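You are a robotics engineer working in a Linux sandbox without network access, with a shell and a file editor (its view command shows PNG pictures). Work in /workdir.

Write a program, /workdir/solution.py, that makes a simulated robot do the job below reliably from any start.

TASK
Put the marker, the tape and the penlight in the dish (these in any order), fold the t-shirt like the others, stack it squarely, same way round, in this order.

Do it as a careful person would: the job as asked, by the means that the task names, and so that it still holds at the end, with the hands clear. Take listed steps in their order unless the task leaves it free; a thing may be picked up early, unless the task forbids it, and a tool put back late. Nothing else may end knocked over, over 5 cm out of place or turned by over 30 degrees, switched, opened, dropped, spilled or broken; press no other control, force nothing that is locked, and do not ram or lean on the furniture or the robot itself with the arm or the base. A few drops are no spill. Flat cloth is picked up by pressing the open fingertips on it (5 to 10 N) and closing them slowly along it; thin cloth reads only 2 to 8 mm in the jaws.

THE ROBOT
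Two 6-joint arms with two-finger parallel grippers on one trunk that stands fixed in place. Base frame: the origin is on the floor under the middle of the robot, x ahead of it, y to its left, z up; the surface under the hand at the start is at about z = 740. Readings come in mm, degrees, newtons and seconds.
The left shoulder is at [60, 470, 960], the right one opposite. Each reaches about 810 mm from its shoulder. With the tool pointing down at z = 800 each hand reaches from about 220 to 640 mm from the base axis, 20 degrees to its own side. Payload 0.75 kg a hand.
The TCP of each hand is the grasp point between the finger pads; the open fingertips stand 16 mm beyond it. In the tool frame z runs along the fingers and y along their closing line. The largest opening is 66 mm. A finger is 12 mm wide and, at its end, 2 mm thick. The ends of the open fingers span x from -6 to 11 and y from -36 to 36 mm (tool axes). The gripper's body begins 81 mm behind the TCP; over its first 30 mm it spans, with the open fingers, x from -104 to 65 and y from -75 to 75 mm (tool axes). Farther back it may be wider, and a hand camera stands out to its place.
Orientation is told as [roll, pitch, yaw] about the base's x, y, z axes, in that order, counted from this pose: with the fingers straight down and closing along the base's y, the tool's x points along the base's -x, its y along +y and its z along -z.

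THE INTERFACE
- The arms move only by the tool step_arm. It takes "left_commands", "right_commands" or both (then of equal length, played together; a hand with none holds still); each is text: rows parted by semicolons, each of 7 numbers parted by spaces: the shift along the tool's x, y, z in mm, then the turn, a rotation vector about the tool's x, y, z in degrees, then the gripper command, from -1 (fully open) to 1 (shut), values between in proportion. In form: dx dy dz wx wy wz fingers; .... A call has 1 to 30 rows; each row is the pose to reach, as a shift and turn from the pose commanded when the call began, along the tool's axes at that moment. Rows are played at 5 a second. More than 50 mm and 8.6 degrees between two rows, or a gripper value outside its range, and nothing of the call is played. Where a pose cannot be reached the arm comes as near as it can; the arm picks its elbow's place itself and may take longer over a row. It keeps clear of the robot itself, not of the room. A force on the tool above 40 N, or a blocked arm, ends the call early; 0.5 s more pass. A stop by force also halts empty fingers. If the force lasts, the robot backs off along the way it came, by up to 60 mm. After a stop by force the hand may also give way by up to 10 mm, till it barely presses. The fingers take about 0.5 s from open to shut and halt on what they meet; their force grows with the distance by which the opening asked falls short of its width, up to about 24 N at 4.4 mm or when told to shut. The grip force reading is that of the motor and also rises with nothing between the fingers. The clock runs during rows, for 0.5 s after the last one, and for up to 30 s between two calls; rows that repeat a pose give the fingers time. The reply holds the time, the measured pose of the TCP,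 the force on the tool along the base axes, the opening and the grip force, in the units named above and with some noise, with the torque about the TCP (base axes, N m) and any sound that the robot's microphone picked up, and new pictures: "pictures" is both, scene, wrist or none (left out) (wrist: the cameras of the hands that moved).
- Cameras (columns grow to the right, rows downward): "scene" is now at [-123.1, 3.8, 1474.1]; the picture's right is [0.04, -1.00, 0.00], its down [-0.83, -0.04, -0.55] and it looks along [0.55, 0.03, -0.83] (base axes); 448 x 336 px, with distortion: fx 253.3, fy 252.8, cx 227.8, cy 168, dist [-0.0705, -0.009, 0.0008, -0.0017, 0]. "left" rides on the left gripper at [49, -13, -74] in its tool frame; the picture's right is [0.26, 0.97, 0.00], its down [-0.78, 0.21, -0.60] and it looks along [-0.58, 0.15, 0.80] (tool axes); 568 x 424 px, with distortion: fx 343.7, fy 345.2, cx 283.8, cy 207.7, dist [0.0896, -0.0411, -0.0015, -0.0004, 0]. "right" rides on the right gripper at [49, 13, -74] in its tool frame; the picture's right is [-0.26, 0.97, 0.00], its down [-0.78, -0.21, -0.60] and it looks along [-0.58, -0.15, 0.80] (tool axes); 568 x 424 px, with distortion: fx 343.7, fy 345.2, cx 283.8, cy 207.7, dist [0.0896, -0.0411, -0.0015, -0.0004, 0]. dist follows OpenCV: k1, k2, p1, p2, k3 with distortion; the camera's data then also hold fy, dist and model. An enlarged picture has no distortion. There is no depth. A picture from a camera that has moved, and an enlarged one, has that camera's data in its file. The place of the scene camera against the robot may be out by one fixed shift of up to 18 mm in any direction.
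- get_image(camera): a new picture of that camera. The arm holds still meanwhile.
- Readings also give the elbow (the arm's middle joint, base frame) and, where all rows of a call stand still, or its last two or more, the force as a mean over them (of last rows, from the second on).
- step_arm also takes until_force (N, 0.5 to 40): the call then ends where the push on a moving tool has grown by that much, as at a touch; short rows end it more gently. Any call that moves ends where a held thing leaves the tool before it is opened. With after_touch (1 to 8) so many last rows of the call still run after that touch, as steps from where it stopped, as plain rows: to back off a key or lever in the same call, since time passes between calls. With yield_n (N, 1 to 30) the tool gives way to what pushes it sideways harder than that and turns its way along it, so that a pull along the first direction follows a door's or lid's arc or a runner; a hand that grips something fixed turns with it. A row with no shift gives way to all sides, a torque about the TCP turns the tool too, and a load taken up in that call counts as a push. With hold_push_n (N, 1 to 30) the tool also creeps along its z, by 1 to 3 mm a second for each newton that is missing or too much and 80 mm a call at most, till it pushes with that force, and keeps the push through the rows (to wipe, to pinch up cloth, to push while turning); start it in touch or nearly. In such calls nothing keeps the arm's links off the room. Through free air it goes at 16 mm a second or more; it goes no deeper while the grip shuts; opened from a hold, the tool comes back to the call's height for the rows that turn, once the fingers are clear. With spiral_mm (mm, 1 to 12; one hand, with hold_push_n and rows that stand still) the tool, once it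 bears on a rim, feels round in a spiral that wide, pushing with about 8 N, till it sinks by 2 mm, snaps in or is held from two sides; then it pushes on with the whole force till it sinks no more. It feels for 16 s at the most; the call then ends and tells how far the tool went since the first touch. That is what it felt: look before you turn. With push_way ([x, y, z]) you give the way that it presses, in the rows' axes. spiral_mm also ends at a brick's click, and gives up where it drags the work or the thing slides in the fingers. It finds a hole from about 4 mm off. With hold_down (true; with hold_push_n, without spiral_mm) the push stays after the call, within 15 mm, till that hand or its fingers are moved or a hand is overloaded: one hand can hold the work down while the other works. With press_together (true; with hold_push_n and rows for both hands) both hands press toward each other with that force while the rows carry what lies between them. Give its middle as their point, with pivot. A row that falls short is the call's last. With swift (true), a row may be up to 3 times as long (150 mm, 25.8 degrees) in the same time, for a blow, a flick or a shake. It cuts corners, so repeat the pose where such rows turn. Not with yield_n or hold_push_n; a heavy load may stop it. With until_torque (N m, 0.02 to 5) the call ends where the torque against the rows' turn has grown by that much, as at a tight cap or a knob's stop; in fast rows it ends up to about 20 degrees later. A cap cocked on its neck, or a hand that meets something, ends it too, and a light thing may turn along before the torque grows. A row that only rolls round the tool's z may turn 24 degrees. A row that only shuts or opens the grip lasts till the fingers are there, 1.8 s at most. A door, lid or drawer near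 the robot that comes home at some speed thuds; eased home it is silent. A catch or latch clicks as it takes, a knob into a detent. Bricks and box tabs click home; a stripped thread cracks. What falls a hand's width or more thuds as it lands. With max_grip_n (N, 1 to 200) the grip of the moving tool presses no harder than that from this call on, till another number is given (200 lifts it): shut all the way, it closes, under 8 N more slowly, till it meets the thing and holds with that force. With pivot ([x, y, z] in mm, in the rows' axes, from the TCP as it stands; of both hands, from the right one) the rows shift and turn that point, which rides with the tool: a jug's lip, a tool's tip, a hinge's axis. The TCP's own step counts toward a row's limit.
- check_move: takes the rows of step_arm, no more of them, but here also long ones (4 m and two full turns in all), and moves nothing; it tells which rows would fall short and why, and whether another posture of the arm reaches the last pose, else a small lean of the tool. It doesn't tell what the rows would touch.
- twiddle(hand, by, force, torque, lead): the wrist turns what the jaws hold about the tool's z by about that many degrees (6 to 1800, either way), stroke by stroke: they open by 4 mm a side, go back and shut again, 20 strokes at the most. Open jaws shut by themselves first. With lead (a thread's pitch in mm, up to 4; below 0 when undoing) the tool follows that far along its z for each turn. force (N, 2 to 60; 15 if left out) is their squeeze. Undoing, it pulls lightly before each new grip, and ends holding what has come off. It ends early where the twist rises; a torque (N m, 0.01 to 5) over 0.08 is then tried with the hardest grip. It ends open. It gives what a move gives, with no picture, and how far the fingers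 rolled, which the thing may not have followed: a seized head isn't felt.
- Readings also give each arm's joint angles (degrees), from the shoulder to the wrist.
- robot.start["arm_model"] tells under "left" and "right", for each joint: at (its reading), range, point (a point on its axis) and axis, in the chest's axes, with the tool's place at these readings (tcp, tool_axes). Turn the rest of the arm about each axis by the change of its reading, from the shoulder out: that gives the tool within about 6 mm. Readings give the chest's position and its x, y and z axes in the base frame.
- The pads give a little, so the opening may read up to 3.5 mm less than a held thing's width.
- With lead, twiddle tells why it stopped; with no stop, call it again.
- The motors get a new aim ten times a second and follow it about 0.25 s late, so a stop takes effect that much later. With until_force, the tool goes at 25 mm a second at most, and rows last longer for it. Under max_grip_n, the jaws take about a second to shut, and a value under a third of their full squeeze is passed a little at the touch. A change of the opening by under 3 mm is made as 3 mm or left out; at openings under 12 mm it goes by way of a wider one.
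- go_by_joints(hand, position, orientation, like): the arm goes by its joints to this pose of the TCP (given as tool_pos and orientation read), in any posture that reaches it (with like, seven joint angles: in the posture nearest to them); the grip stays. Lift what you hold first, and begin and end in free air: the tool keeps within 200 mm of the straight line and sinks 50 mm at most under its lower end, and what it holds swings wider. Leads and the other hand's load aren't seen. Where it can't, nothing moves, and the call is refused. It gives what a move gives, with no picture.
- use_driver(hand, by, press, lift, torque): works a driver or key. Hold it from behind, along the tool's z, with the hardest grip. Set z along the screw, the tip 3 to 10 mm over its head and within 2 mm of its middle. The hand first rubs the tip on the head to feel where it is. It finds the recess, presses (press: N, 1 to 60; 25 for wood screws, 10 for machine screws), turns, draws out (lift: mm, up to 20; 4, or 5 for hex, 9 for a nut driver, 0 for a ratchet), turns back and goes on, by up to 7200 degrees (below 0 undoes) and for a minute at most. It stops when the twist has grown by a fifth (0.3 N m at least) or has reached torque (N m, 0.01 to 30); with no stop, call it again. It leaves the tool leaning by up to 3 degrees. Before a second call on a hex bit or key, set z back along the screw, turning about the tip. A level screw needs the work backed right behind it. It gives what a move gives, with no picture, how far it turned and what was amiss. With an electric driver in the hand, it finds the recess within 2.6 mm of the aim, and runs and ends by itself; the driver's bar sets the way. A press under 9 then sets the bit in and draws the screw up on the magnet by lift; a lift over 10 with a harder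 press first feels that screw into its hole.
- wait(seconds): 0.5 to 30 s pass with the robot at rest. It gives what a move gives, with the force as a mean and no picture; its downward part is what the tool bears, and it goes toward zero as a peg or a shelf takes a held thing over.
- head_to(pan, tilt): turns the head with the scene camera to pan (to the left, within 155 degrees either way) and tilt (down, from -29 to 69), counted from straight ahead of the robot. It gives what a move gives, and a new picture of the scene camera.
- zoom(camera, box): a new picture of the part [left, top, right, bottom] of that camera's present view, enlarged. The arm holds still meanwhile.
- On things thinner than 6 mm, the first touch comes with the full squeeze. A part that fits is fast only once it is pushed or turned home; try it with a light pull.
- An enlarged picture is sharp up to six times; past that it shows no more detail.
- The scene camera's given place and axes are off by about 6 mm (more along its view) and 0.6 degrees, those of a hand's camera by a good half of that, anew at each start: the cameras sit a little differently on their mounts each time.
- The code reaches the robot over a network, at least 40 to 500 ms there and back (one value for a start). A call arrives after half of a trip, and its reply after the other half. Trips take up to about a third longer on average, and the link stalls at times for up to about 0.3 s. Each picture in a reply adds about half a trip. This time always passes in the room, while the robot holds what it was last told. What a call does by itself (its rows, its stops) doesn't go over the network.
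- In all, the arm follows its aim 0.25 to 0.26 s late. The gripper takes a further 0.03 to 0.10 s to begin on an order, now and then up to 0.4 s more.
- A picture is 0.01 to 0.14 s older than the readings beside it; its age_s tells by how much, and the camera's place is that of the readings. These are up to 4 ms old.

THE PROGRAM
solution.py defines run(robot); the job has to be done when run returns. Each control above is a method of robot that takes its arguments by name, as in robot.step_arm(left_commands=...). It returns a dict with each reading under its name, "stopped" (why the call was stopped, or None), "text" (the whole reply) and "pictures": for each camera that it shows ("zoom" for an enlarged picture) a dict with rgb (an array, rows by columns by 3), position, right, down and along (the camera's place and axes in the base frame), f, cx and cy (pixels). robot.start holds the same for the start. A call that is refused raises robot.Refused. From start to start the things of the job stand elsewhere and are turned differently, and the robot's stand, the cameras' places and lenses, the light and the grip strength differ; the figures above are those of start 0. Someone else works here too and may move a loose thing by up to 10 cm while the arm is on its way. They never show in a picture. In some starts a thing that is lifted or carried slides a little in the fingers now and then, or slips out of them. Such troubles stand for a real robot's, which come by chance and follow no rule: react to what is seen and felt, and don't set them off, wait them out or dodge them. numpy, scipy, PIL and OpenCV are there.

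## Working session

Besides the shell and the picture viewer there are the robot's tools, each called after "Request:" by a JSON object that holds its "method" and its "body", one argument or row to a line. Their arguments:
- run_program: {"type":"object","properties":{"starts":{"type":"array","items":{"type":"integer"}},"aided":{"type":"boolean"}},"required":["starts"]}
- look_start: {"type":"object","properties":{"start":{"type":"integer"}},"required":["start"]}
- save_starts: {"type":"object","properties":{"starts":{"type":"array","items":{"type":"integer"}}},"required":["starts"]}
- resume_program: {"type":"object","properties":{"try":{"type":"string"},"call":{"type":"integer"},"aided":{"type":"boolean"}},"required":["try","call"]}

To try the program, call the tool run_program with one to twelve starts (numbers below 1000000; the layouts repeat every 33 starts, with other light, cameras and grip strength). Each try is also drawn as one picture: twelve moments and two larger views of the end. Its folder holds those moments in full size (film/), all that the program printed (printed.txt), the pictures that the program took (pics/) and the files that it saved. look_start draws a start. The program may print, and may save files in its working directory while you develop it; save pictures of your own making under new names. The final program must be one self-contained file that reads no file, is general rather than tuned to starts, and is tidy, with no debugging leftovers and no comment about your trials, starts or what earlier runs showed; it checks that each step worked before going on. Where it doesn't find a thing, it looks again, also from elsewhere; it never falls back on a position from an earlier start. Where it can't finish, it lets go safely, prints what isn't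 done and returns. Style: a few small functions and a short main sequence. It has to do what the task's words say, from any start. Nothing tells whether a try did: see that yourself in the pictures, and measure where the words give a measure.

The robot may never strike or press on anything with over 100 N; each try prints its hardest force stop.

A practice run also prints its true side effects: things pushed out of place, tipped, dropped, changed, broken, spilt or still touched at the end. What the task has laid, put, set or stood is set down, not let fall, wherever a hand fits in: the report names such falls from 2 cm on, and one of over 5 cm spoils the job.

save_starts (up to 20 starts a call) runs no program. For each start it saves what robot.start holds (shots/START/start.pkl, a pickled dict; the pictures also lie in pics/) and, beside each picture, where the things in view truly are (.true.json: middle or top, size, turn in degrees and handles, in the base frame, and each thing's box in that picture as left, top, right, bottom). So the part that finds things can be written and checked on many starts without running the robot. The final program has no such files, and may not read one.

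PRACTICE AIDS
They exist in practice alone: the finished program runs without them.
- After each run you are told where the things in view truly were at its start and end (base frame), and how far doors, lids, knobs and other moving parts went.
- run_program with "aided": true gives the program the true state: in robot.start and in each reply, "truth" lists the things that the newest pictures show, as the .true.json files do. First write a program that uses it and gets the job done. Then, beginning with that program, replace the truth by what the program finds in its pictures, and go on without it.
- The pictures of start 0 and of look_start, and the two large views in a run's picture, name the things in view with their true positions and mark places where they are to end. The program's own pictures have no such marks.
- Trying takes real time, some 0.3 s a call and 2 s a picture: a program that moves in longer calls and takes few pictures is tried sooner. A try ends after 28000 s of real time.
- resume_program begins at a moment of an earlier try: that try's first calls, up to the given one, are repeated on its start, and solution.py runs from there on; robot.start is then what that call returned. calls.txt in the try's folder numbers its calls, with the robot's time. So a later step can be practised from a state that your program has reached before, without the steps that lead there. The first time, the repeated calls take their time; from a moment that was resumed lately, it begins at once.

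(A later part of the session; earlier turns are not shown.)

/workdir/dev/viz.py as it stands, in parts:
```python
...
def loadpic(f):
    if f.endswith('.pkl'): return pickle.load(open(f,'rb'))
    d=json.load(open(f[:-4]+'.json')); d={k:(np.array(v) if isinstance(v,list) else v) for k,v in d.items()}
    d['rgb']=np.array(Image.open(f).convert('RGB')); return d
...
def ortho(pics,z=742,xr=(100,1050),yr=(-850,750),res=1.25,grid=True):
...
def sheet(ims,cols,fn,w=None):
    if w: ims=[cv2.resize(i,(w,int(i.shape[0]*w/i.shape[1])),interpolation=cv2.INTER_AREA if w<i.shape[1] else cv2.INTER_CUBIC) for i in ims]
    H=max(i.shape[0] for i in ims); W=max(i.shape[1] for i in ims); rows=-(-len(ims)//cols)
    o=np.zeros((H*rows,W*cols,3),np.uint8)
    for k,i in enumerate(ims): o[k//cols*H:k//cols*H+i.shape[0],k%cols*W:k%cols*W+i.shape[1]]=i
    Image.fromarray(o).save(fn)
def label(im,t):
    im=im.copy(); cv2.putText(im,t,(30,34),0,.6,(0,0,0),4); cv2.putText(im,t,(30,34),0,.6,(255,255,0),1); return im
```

Request:
{"method": "run_program", "body": {
  "starts": [10,25,1,8,21,29,9,5],
  "aided": true
}}

```text
start 10: the program ran to its end; ended at 120 s after 65 calls; force stops 0; side effects: finds marker was dropped, not set down; marker was let fall 9 cm into its place; picture: runs/007_start10/film.png
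truly, at the start (base frame, mm): marker middle [321.0, -360.0, 751.0], turned -7.0 degrees; dish top [308.0, 309.0, 744.0], turned -90.0 degrees; tape middle [455.0, -359.0, 753.0], turned -78.0 degrees; penlight middle [507.0, 360.0, 749.0], turned 9.0 degrees; work t-shirt middle [490.0, -58.0, 750.0], its own corners (two of the hem, then the upper outer ends) [[252.0, -292.0, 742.0], [181.0, 175.0, 750.0], [569.0, 280.0, 747.0], [679.0, -398.0, 744.0]], the middle of its top edge [723.0, -59.0, 742.0], 73% lying open; dish middle [308.0, 309.0, 755.0], turned -90.0 degrees; folded t-shirt middle [382.0, -586.0, 769.0], turned -89.0 degrees; folded t-shirt middle [400.0, -593.0, 749.0], turned -91.0 degrees
truly, at the end (base frame, mm): marker middle [637.0, -663.0, 751.0], turned -8.0 degrees; dish top [308.0, 309.0, 744.0], turned -90.0 degrees; tape middle [650.0, -579.0, 753.0], turned -77.0 degrees; penlight middle [507.0, 360.0, 749.0], turned 9.0 degrees; work t-shirt middle [413.0, -554.0, 803.0], its own corners (two of the hem, then the upper outer ends) [[567.0, -498.0, 780.0], [471.0, -565.0, 781.0], [552.0, -655.0, 785.0], [545.0, -460.0, 741.0]], the middle of its top edge [539.0, -560.0, 781.0], 22% lying open; dish middle [308.0, 309.0, 755.0], turned -90.0 degrees

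start 25: the program ran to its end; ended at 126 s after 65 calls; force stops 1, the hardest at 40 N; side effects: finds marker was dropped, not set down; marker was let fall 8 cm into its place; picture: runs/007_start25/film.png
truly, at the start (base frame, mm): marker middle [290.0, -348.0, 751.0], turned -24.0 degrees; dish top [303.0, 329.0, 744.0], turned -79.0 degrees; tape middle [474.0, -357.0, 753.0], turned -89.0 degrees; penlight middle [563.0, 376.0, 749.0], turned 133.0 degrees; work t-shirt middle [490.0, -58.0, 750.0], its own corners (two of the hem, then the upper outer ends) [[252.0, -292.0, 742.0], [181.0, 175.0, 750.0], [569.0, 280.0, 747.0], [679.0, -398.0, 744.0]], the middle of its top edge [723.0, -59.0, 742.0], 73% lying open; dish middle [303.0, 329.0, 755.0], turned -79.0 degrees
truly, at the end (base frame, mm): marker middle [642.0, -649.0, 749.0], turned -41.0 degrees; dish top [303.0, 329.0, 744.0], turned -79.0 degrees; tape middle [649.0, -577.0, 753.0], turned -86.0 degrees; penlight middle [563.0, 376.0, 749.0], turned 133.0 degrees; work t-shirt middle [412.0, -43.0, 752.0], its own corners (two of the hem, then the upper outer ends) [[171.0, -236.0, 736.0], [192.0, 130.0, 747.0], [487.0, 7.0, 750.0], [424.0, -114.0, 761.0]], the middle of its top edge [691.0, -65.0, 742.0], 45% lying open; dish middle [303.0, 329.0, 755.0], turned -79.0 degrees; folded t-shirt middle [382.0, -586.0, 769.0], turned -89.0 degrees; folded t-shirt middle [400.0, -593.0, 749.0], turned -91.0 degrees

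start 1: the program ran to its end; ended at 132 s after 65 calls; force stops 0; side effects: finds marker was dropped, not set down; marker was let fall 6 cm into its place; picture: runs/007_start1/film.png
truly, at the start (base frame, mm): marker middle [333.0, -344.0, 751.0], turned 27.0 degrees; dish top [308.0, 309.0, 744.0], turned -91.0 degrees; tape middle [462.0, -349.0, 753.0], turned -96.0 degrees; penlight middle [543.0, 386.0, 749.0], turned -2.0 degrees; work t-shirt middle [490.0, -58.0, 750.0], its own corners (two of the hem, then the upper outer ends) [[252.0, -292.0, 742.0], [181.0, 175.0, 750.0], [569.0, 280.0, 747.0], [679.0, -398.0, 744.0]], the middle of its top edge [723.0, -59.0, 742.0], 73% lying open; dish middle [308.0, 309.0, 755.0], turned -91.0 degrees
truly, at the end (base frame, mm): marker middle [635.0, -663.0, 751.0], turned 38.0 degrees; dish top [308.0, 309.0, 744.0], turned -91.0 degrees; tape middle [634.0, -575.0, 753.0], turned -77.0 degrees; penlight middle [543.0, 386.0, 749.0], turned -2.0 degrees; work t-shirt middle [410.0, -533.0, 797.0], its own corners (two of the hem, then the upper outer ends) [[555.0, -475.0, 778.0], [461.0, -547.0, 800.0], [501.0, -570.0, 790.0], [523.0, -403.0, 741.0]], the middle of its top edge [558.0, -528.0, 781.0], 23% lying open; dish middle [308.0, 309.0, 755.0], turned -91.0 degrees

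start 8: the program ran to its end; ended at 152 s after 84 calls; force stops 0; side effects: finds marker was dropped, not set down; marker was let fall 8 cm into its place; picture: runs/007_start8/film.png
truly, at the start (base frame, mm): marker middle [296.0, -342.0, 751.0], turned -32.0 degrees; dish top [356.0, 277.0, 744.0], turned -100.0 degrees; tape middle [476.0, -343.0, 753.0], turned -84.0 degrees; penlight middle [559.0, 372.0, 749.0], turned -119.0 degrees; work t-shirt middle [490.0, -58.0, 750.0], its own corners (two of the hem, then the upper outer ends) [[252.0, -292.0, 742.0], [181.0, 175.0, 750.0], [569.0, 280.0, 747.0], [679.0, -398.0, 744.0]], the middle of its top edge [723.0, -59.0, 742.0], 73% lying open; dish middle [356.0, 277.0, 755.0], turned -100.0 degrees
truly, at the end (base frame, mm): marker middle [632.0, -648.0, 749.0], turned -45.0 degrees; dish top [356.0, 286.0, 744.0], turned -99.0 degrees; tape middle [653.0, -579.0, 753.0], turned -85.0 degrees; penlight middle [559.0, 372.0, 749.0], turned -119.0 degrees; work t-shirt middle [407.0, -519.0, 797.0], its own corners (two of the hem, then the upper outer ends) [[587.0, -445.0, 754.0], [462.0, -549.0, 795.0], [407.0, -635.0, 780.0], [486.0, -418.0, 741.0]], the middle of its top edge [530.0, -540.0, 781.0], 24% lying open; dish middle [356.0, 286.0, 755.0], turned -99.0 degrees

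start 21: the program ran to its end; ended at 135 s after 81 calls; force stops 1, the hardest at 46 N; side effects: finds marker was dropped, not set down; marker was let fall 7 cm into its place; tape was let fall 3 cm into its place; picture: runs/007_start21/film.png
truly, at the start (base frame, mm): marker middle [312.0, -365.0, 751.0], turned 13.0 degrees; dish top [324.0, 351.0, 744.0], turned -91.0 degrees; tape middle [426.0, -337.0, 753.0], turned -95.0 degrees; penlight middle [521.0, 339.0, 749.0], turned 162.0 degrees; work t-shirt middle [490.0, -58.0, 750.0], its own corners (two of the hem, then the upper outer ends) [[252.0, -292.0, 742.0], [181.0, 175.0, 750.0], [569.0, 280.0, 747.0], [679.0, -398.0, 744.0]], the middle of its top edge [723.0, -59.0, 742.0], 73% lying open; dish middle [324.0, 351.0, 755.0], turned -91.0 degrees
truly, at the end (base frame, mm): marker middle [638.0, -668.0, 749.0], turned 28.0 degrees; dish top [324.0, 351.0, 744.0], turned -91.0 degrees; tape middle [649.0, -583.0, 753.0], turned -91.0 degrees; penlight middle [521.0, 339.0, 749.0], turned 162.0 degrees; work t-shirt middle [823.0, -152.0, 780.0], its own corners (two of the hem, then the upper outer ends) [[843.0, -243.0, 741.0], [860.0, -152.0, 742.0], [792.0, -143.0, 753.0], [739.0, -165.0, 741.0]], the middle of its top edge [828.0, -67.0, 820.0], 13% lying open; dish middle [324.0, 351.0, 755.0], turned -91.0 degrees; folded t-shirt middle [382.0, -586.0, 769.0], turned -89.0 degrees; folded t-shirt middle [400.0, -593.0, 749.0], turned -91.0 degrees

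start 29: the program ran to its end; ended at 159 s after 81 calls; force stops 2, the hardest at 48 N; side effects: crew tee is still touched; finds marker was dropped, not set down; marker was let fall 7 cm into its place; picture: runs/007_start29/film.png
truly, at the start (base frame, mm): marker middle [322.0, -353.0, 751.0], turned -1.0 degrees; dish top [368.0, 297.0, 744.0], turned -85.0 degrees; tape middle [475.0, -369.0, 753.0], turned -109.0 degrees; penlight middle [623.0, 391.0, 749.0], turned 97.0 degrees; work t-shirt middle [490.0, -58.0, 750.0], its own corners (two of the hem, then the upper outer ends) [[252.0, -292.0, 742.0], [181.0, 175.0, 750.0], [569.0, 280.0, 747.0], [679.0, -398.0, 744.0]], the middle of its top edge [723.0, -59.0, 742.0], 73% lying open; dish middle [368.0, 297.0, 755.0], turned -85.0 degrees
truly, at the end (base frame, mm): marker middle [640.0, -637.0, 749.0], turned 1.0 degrees; dish top [368.0, 297.0, 744.0], turned -85.0 degrees; tape middle [642.0, -586.0, 753.0], turned -109.0 degrees; penlight middle [623.0, 391.0, 749.0], turned 97.0 degrees; work t-shirt middle [392.0, -564.0, 794.0], its own corners (two of the hem, then the upper outer ends) [[618.0, -560.0, 761.0], [600.0, -512.0, 814.0], [454.0, -652.0, 780.0], [398.0, -525.0, 780.0]], the middle of its top edge [179.0, -651.0, 779.0], 25% lying open; dish middle [368.0, 297.0, 755.0], turned -85.0 degrees

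start 9: the program ran to its end; ended at 138 s after 62 calls; force stops 0; side effects: finds marker was dropped, not set down; marker was let fall 6 cm into its place; picture: runs/007_start9/film.png
truly, at the start (base frame, mm): marker middle [306.0, -332.0, 751.0], turned -23.0 degrees; dish top [313.0, 294.0, 744.0], turned -98.0 degrees; tape middle [469.0, -342.0, 753.0], turned -92.0 degrees; penlight middle [603.0, 339.0, 749.0], turned 177.0 degrees; work t-shirt middle [490.0, -58.0, 750.0], its own corners (two of the hem, then the upper outer ends) [[252.0, -292.0, 742.0], [181.0, 175.0, 750.0], [569.0, 280.0, 747.0], [679.0, -398.0, 744.0]], the middle of its top edge [723.0, -59.0, 742.0], 73% lying open; dish middle [313.0, 294.0, 755.0], turned -98.0 degrees
truly, at the end (base frame, mm): marker middle [646.0, -646.0, 749.0], turned -38.0 degrees; dish top [313.0, 294.0, 744.0], turned -98.0 degrees; tape middle [648.0, -579.0, 753.0], turned -92.0 degrees; penlight middle [603.0, 339.0, 749.0], turned 177.0 degrees; work t-shirt middle [522.0, -33.0, 758.0], its own corners (two of the hem, then the upper outer ends) [[630.0, -191.0, 746.0], [636.0, 115.0, 768.0], [500.0, -1.0, 741.0], [293.0, -113.0, 741.0]], the middle of its top edge [451.0, 49.0, 742.0], 37% lying open; dish middle [313.0, 294.0, 755.0], turned -98.0 degrees

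start 5: the program ran to its end; ended at 136 s after 82 calls; force stops 2, the hardest at 40 N; side effects: finds marker was dropped, not set down; finds tape was dropped, not set down; marker was let fall 10 cm into its place; tape was let fall 9 cm into its place; picture: runs/007_start5/film.png
truly, at the start (base frame, mm): marker middle [279.0, -356.0, 751.0], turned 4.0 degrees; dish top [315.0, 272.0, 744.0], turned -83.0 degrees; tape middle [470.0, -362.0, 753.0], turned -109.0 degrees; penlight middle [568.0, 382.0, 749.0], turned -2.0 degrees; work t-shirt middle [490.0, -58.0, 750.0], its own corners (two of the hem, then the upper outer ends) [[252.0, -292.0, 742.0], [181.0, 175.0, 750.0], [569.0, 280.0, 747.0], [679.0, -398.0, 744.0]], the middle of its top edge [723.0, -59.0, 742.0], 73% lying open; dish middle [315.0, 272.0, 755.0], turned -83.0 degrees
truly, at the end (base frame, mm): marker middle [656.0, -676.0, 749.0], turned 28.0 degrees; dish top [315.0, 272.0, 744.0], turned -83.0 degrees; tape middle [627.0, -569.0, 753.0], turned -121.0 degrees; work t-shirt middle [501.0, -501.0, 788.0], its own corners (two of the hem, then the upper outer ends) [[726.0, -472.0, 749.0], [737.0, -315.0, 741.0], [553.0, -500.0, 792.0], [506.0, -473.0, 789.0]], the middle of its top edge [273.0, -591.0, 801.0], 24% lying open; dish middle [315.0, 272.0, 755.0], turned -83.0 degrees
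```

```bash
cd /workdir; cat > dev/seq.py <<'E'
from viz import *
import os
def tile(f,w,xr=(150,780),yr=(-450,350),z=745):
    p=loadpic(f); n=os.path.basename(f)[:-4]; s=f.split('/')[-2].split('start')[-1]
    raw=any(k in n for k in ('grip','edge','hang','hung','turned','fwd','up','raw'))
    if 'end' in n or 'pile' in n: im=ortho([p],z=795,xr=(100,730),yr=(-900,-100),res=800/w)
    elif raw or p['right'][0]<-0.3: im=cv2.resize(p['rgb'],(w,int(w*p['rgb'].shape[0]/p['rgb'].shape[1])),interpolation=cv2.INTER_AREA if w<p['rgb'].shape[1] else cv2.INTER_CUBIC)
    else: im=ortho([p],z=z,xr=xr,yr=yr,res=(yr[1]-yr[0])/w)
    return label(im[:,:w],s+' '+n)
if __name__=='__main__':
    run,starts,names=sys.argv[1],sys.argv[2].split(','),sys.argv[3].split(','); cols=int(sys.argv[4]) if len(sys.argv)>4 else 4
    ims=[]
    for s in starts:
        for n in names:
            for f in sorted(glob.glob(f'../runs/{run}_*{s}/[0-9]*_{n}.pkl')):
                if f.split('/')[-2].endswith('start'+s) or s=='': ims.append(tile(f,1440//cols))
    sheet(ims,cols,'out/b.png')
E
cd dev; python3 seq.py 007 10 'flat,grip,laid,sleeves,shoulders,hang,fwd,back,packet,edge,hung,turned,end' 4;  grep -h real ../runs/007_start10/log.txt | cut -d'{' -f1 | tr '\n' ';'
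```

```text
init t=3.8 real=8 ;up t=33.5 real=184 ;flat t=40.0 real=356 ;laid t=49.8 real=581 ;laid t=64.2 real=819 ;sleeves t=69.5 real=895 ;shoulders t=76.6 real=1023 ;hang t=81.0 real=1128 ;hang2 t=81.0 real=1133 ;fwd t=84.3 real=1181 ;back t=87.7 real=1247 ;packet t=92.2 real=1313 ;hung t=102.7 real=1520 ;turned t=110.4 real=1682 ;laid t=114.8 real=1798 ;end t=119.4 real=1858 ;
```

View /workdir/dev/out/b.png

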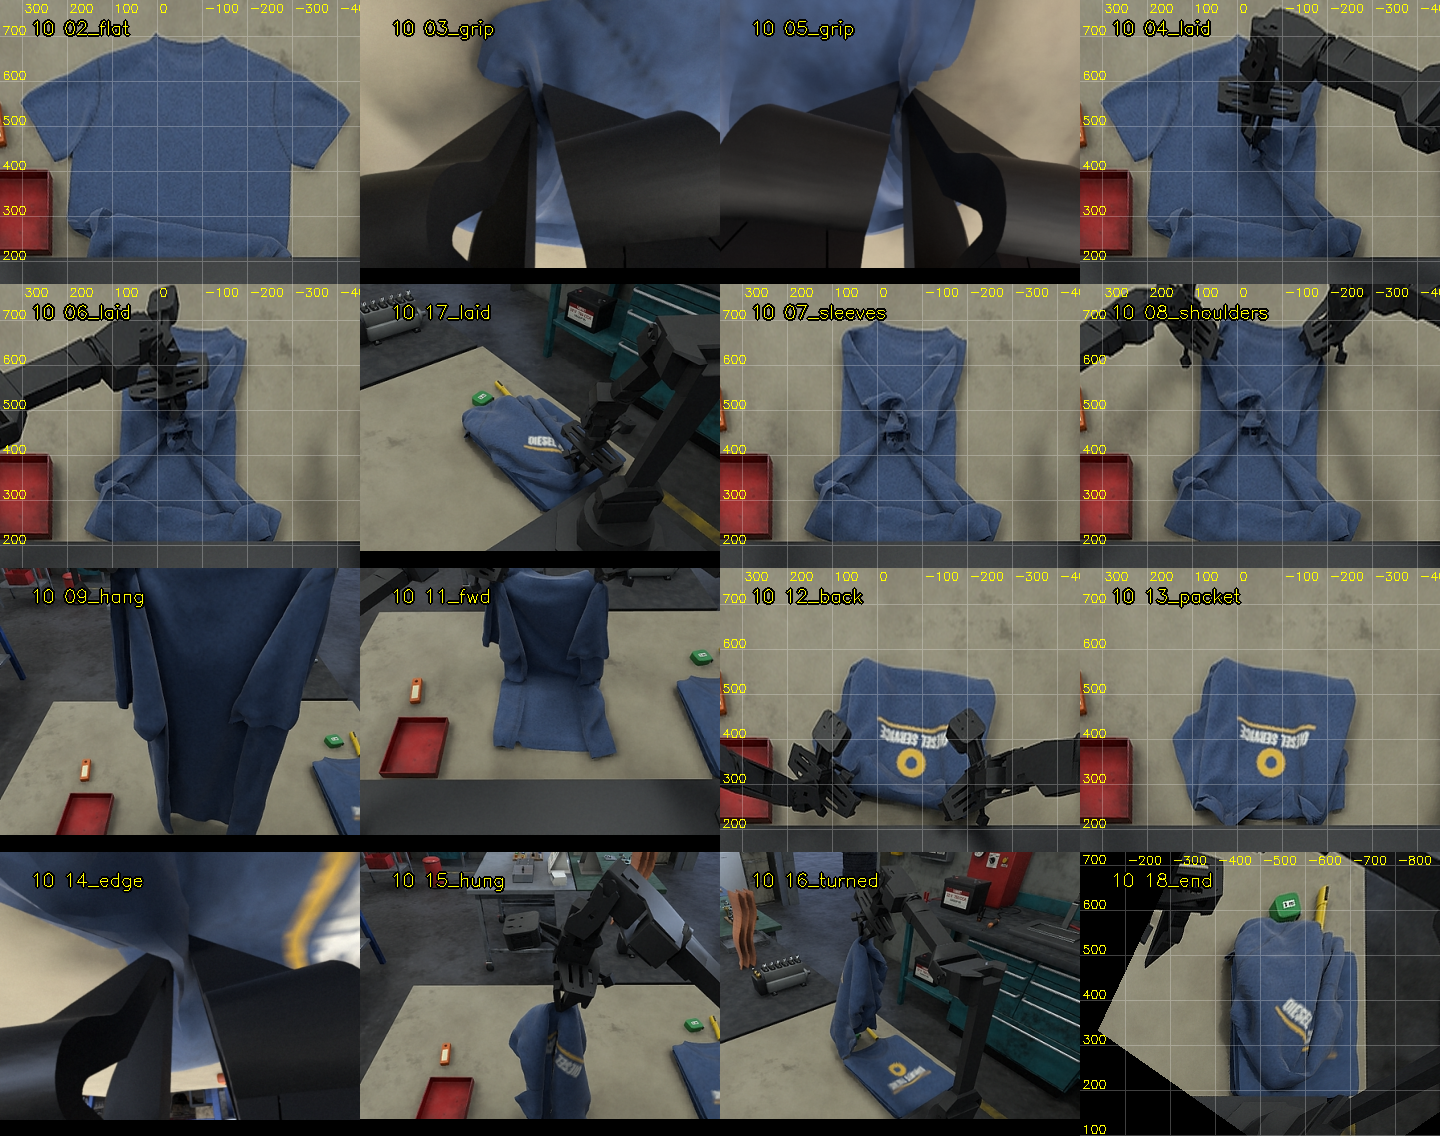

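```bash
cd /workdir/dev; python3 seq.py 007 29,21,5,9 'flat,sleeves,hemflaps,hang,packet' 5; grep -h "stop=s" ../runs/007_start*/log.txt | cut -c1-260; grep -H "end t" ../runs/007_start*/log.txt | cut -c1-70
```

```text
shut t=75.0 r p=[279.2, -267.6, 755.1] err=[0. 0. 0.] o=[-1.1, 0.5, -0.3] F=[0.1, -0.9, 6.8] w=9.1 g=2.0 stop=stopped in row 5 (right hand): the force on the tool passed its limit at 46 N (the readings are from after the stop); the commanded pose is now the me
hang t=82.3 l p=[625.0, 85.7, 787.9] err=[0. 0. 0.] o=[-5.0, -41.3, -64.5] F=[1.6, -1.5, -2.2] w=0.0 g=0.0 stop=stopped in row 2 (left hand): the force on the tool passed its limit at 40 N (the readings are from after the stop); the commanded pose is now the m
hang t=82.3 r p=[617.7, -156.8, 835.5] err=[0. 0. 0.] o=[1.2, -37.1, 67.7] F=[-12.8, -5.6, 1.1] w=0.0 g=18.5 stop=stopped in row 2 (left hand): the force on the tool passed its limit at 40 N (the readings are from after the stop); the commanded pose is now the
shut t=82.3 r p=[301.7, -284.4, 755.9] err=[0. 0. 0.] o=[-0.5, 0.3, 1.5] F=[1.4, 1.3, 2.1] w=22.3 g=0.1 stop=stopped in row 3 (right hand): the force on the tool passed its limit at 48 N (the readings are from after the stop); the commanded pose is now the mea
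shut t=96.8 l p=[354.0, 161.5, 755.2] err=[0. 0. 0.] o=[0.4, 0.3, 3.7] F=[2.1, -2.7, -0.6] w=14.8 g=0.0 stop=stopped in row 4 (left hand): the force on the tool passed its limit at 40 N (the readings are from after the stop); the commanded pose is now the meas
shut t=67.4 r p=[277.6, -258.2, 755.6] err=[0. 0. 0.] o=[0.7, -1.0, -0.9] F=[-0.1, 0.1, 2.2] w=0.0 g=0.0 stop=stopped in row 6 (right hand): the force on the tool passed its limit at 40 N (the readings are from after the stop); the commanded pose is now the me
../runs/007_start1/log.txt:end t=131.9 real=1918 {'own_corners': [[555
../runs/007_start10/log.txt:end t=119.4 real=1858 {'own_corners': [[56
../runs/007_start21/log.txt:end t=135.1 real=2106 {'own_corners': [[84
../runs/007_start25/log.txt:end t=125.5 real=1007 {'own_corners': [[17
../runs/007_start29/log.txt:end t=158.7 real=2106 {'own_corners': [[61
../runs/007_start5/log.txt:end t=136.1 real=2011 {'own_corners': [[726
../runs/007_start8/log.txt:end t=151.6 real=2038 {'own_corners': [[587
../runs/007_start9/log.txt:end t=137.2 real=1711 {'own_corners': [[630
```

View /workdir/dev/out/b.png

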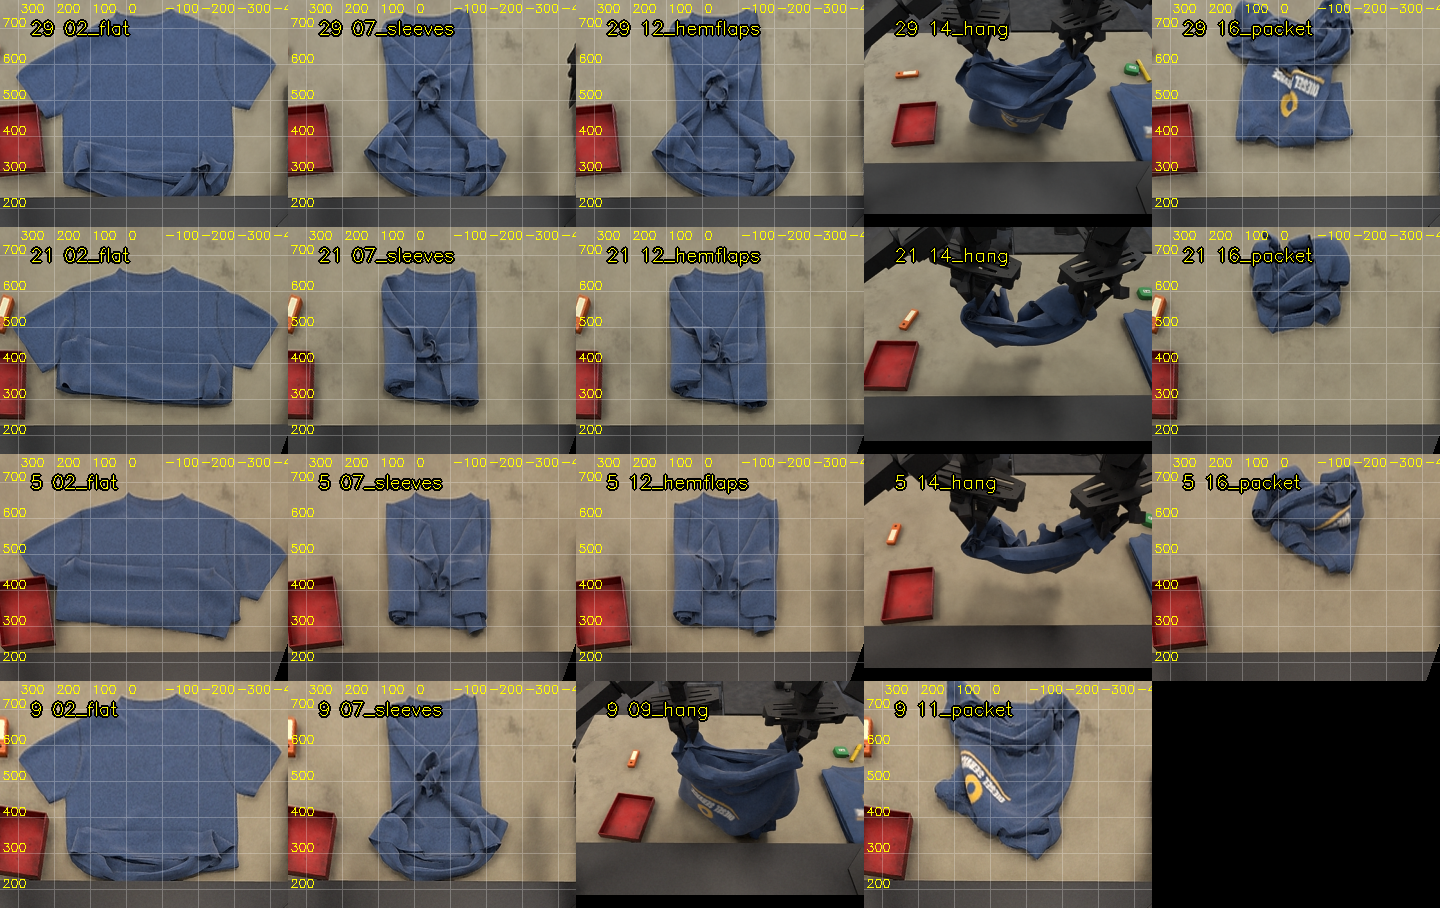

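```bash
cd /workdir/dev; python3 -c "
from viz import *
from seq import *
g=lambda s,n: sorted(glob.glob(f'../runs/007_start{s}/*_{n}.pkl'))
ims=[tile(g(5,'sleeves')[0],480,xr=(250,680),yr=(-260,180)),tile(g(21,'sleeves')[0],480,xr=(250,680),yr=(-260,180)),tile(g(1,'packet')[0],480,xr=(200,630),yr=(-280,160))]
ims+=[tile(f,480) for f in g(5,'grip')[:2]+g(1,'hang')]
sheet(ims,3,'out/b.png')
"; grep -v own_c ../runs/007_start5/log.txt | sed -n 3,16p | cut -c1-140; sed -n 10,24p ../runs/007_start5/calls.txt | tr '\n' ';'
```

```text
down t=25.7 l p=[323.9, 139.3, 760.4] err=[ 3.9 -5.3  9.4] o=[-0.8, -1.1, -0.2] F=[-0.6, 0.5, 10.7] w=39.4 g=0.6 stop=None
down t=25.7 r p=[363.8, -220.2, 757.8] err=[-31.7  34.8   6.8] o=[0.6, -0.8, 0.4] F=[-4.2, -2.7, 13.5] w=38.6 g=0.1 stop=None
shut t=26.9 l p=[324.7, 139.1, 760.5] err=[ 4.7 -5.5  8.1] o=[-1.1, -1.0, -0.1] F=[-0.8, 0.7, 9.6] w=5.3 g=15.2 stop=None
shut t=26.9 r p=[366.1, -217.7, 757.5] err=[-29.4  37.3   7.7] o=[0.9, -1.1, 0.3] F=[-1.6, 0.1, 14.2] w=3.1 g=14.6 stop=None
up t=29.2 l p=[391.6, 129.2, 1056.4] err=[-2.9 -1.8  0.4] o=[-0.2, -0.2, -0.4] F=[-8.2, 6.5, -4.3] w=3.6 g=32.7 stop=None
up t=29.2 r p=[355.8, -224.8, 1054.5] err=[-38.7  30.2  -1.5] o=[0.3, -0.3, 0.0] F=[-6.5, -3.5, -3.4] w=2.9 g=14.2 stop=None
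off [-17.00917642 -14.        ] O [648.99082358 -79.60578253] -1.7357045889283886
down t=39.5 r p=[394.4, -347.2, 757.1] err=[-31.   36.5   6.1] o=[0.6, -0.7, -1.1] F=[-7.7, -1.8, 18.2] w=43.0 g=0.0 stop=None
shut t=41.5 r p=[401.9, -334.5, 757.2] err=[-24.2  27.2   8.1] o=[0.8, -1.2, -2.2] F=[-5.6, -6.2, 19.5] w=4.3 g=9.1 stop=None
laid t=44.9 r p=[393.8, -51.2, 778.9] err=[-32.6  26.7   1.9] o=[-0.3, 0.2, -1.7] F=[-6.3, -8.9, 1.9] w=3.8 g=7.9 stop=None
down t=52.8 l p=[436.9, 228.8, 758.3] err=[ 3.2 -4.2  7.3] o=[-0.7, -0.4, -1.9] F=[-0.8, 0.2, 6.0] w=42.7 g=0.0 stop=None
shut t=54.8 l p=[439.8, 213.1, 758.1] err=[6.8 2.1 7.8] o=[-0.5, -0.6, -1.1] F=[-5.7, 5.6, 9.5] w=2.9 g=32.5 stop=None
laid t=58.0 l p=[426.9, -62.8, 782.0] err=[3.1 0.7 5.4] o=[-15.7, -11.4, 0.1] F=[0.8, -1.0, 3.2] w=2.9 g=32.5 stop=None
{'right': np.float64(382.74258064985116), 'left': np.float64(356.60306435886736)}
10 24.3 s step_arm;11 25.7 s step_arm;12 26.9 s step_arm;13 29.2 s step_arm;14 29.3 s zoom;15 32.1 s step_arm;16 33.1 s step_arm;17 36.0 s step_arm;18 36.1 s zoom;19 38.1 s step_arm;20 39.5 s step_arm;21 41.5 s step_arm;22 41.5 s get_image;23 44.9 s step_arm;24 45.0 s zoom;
```

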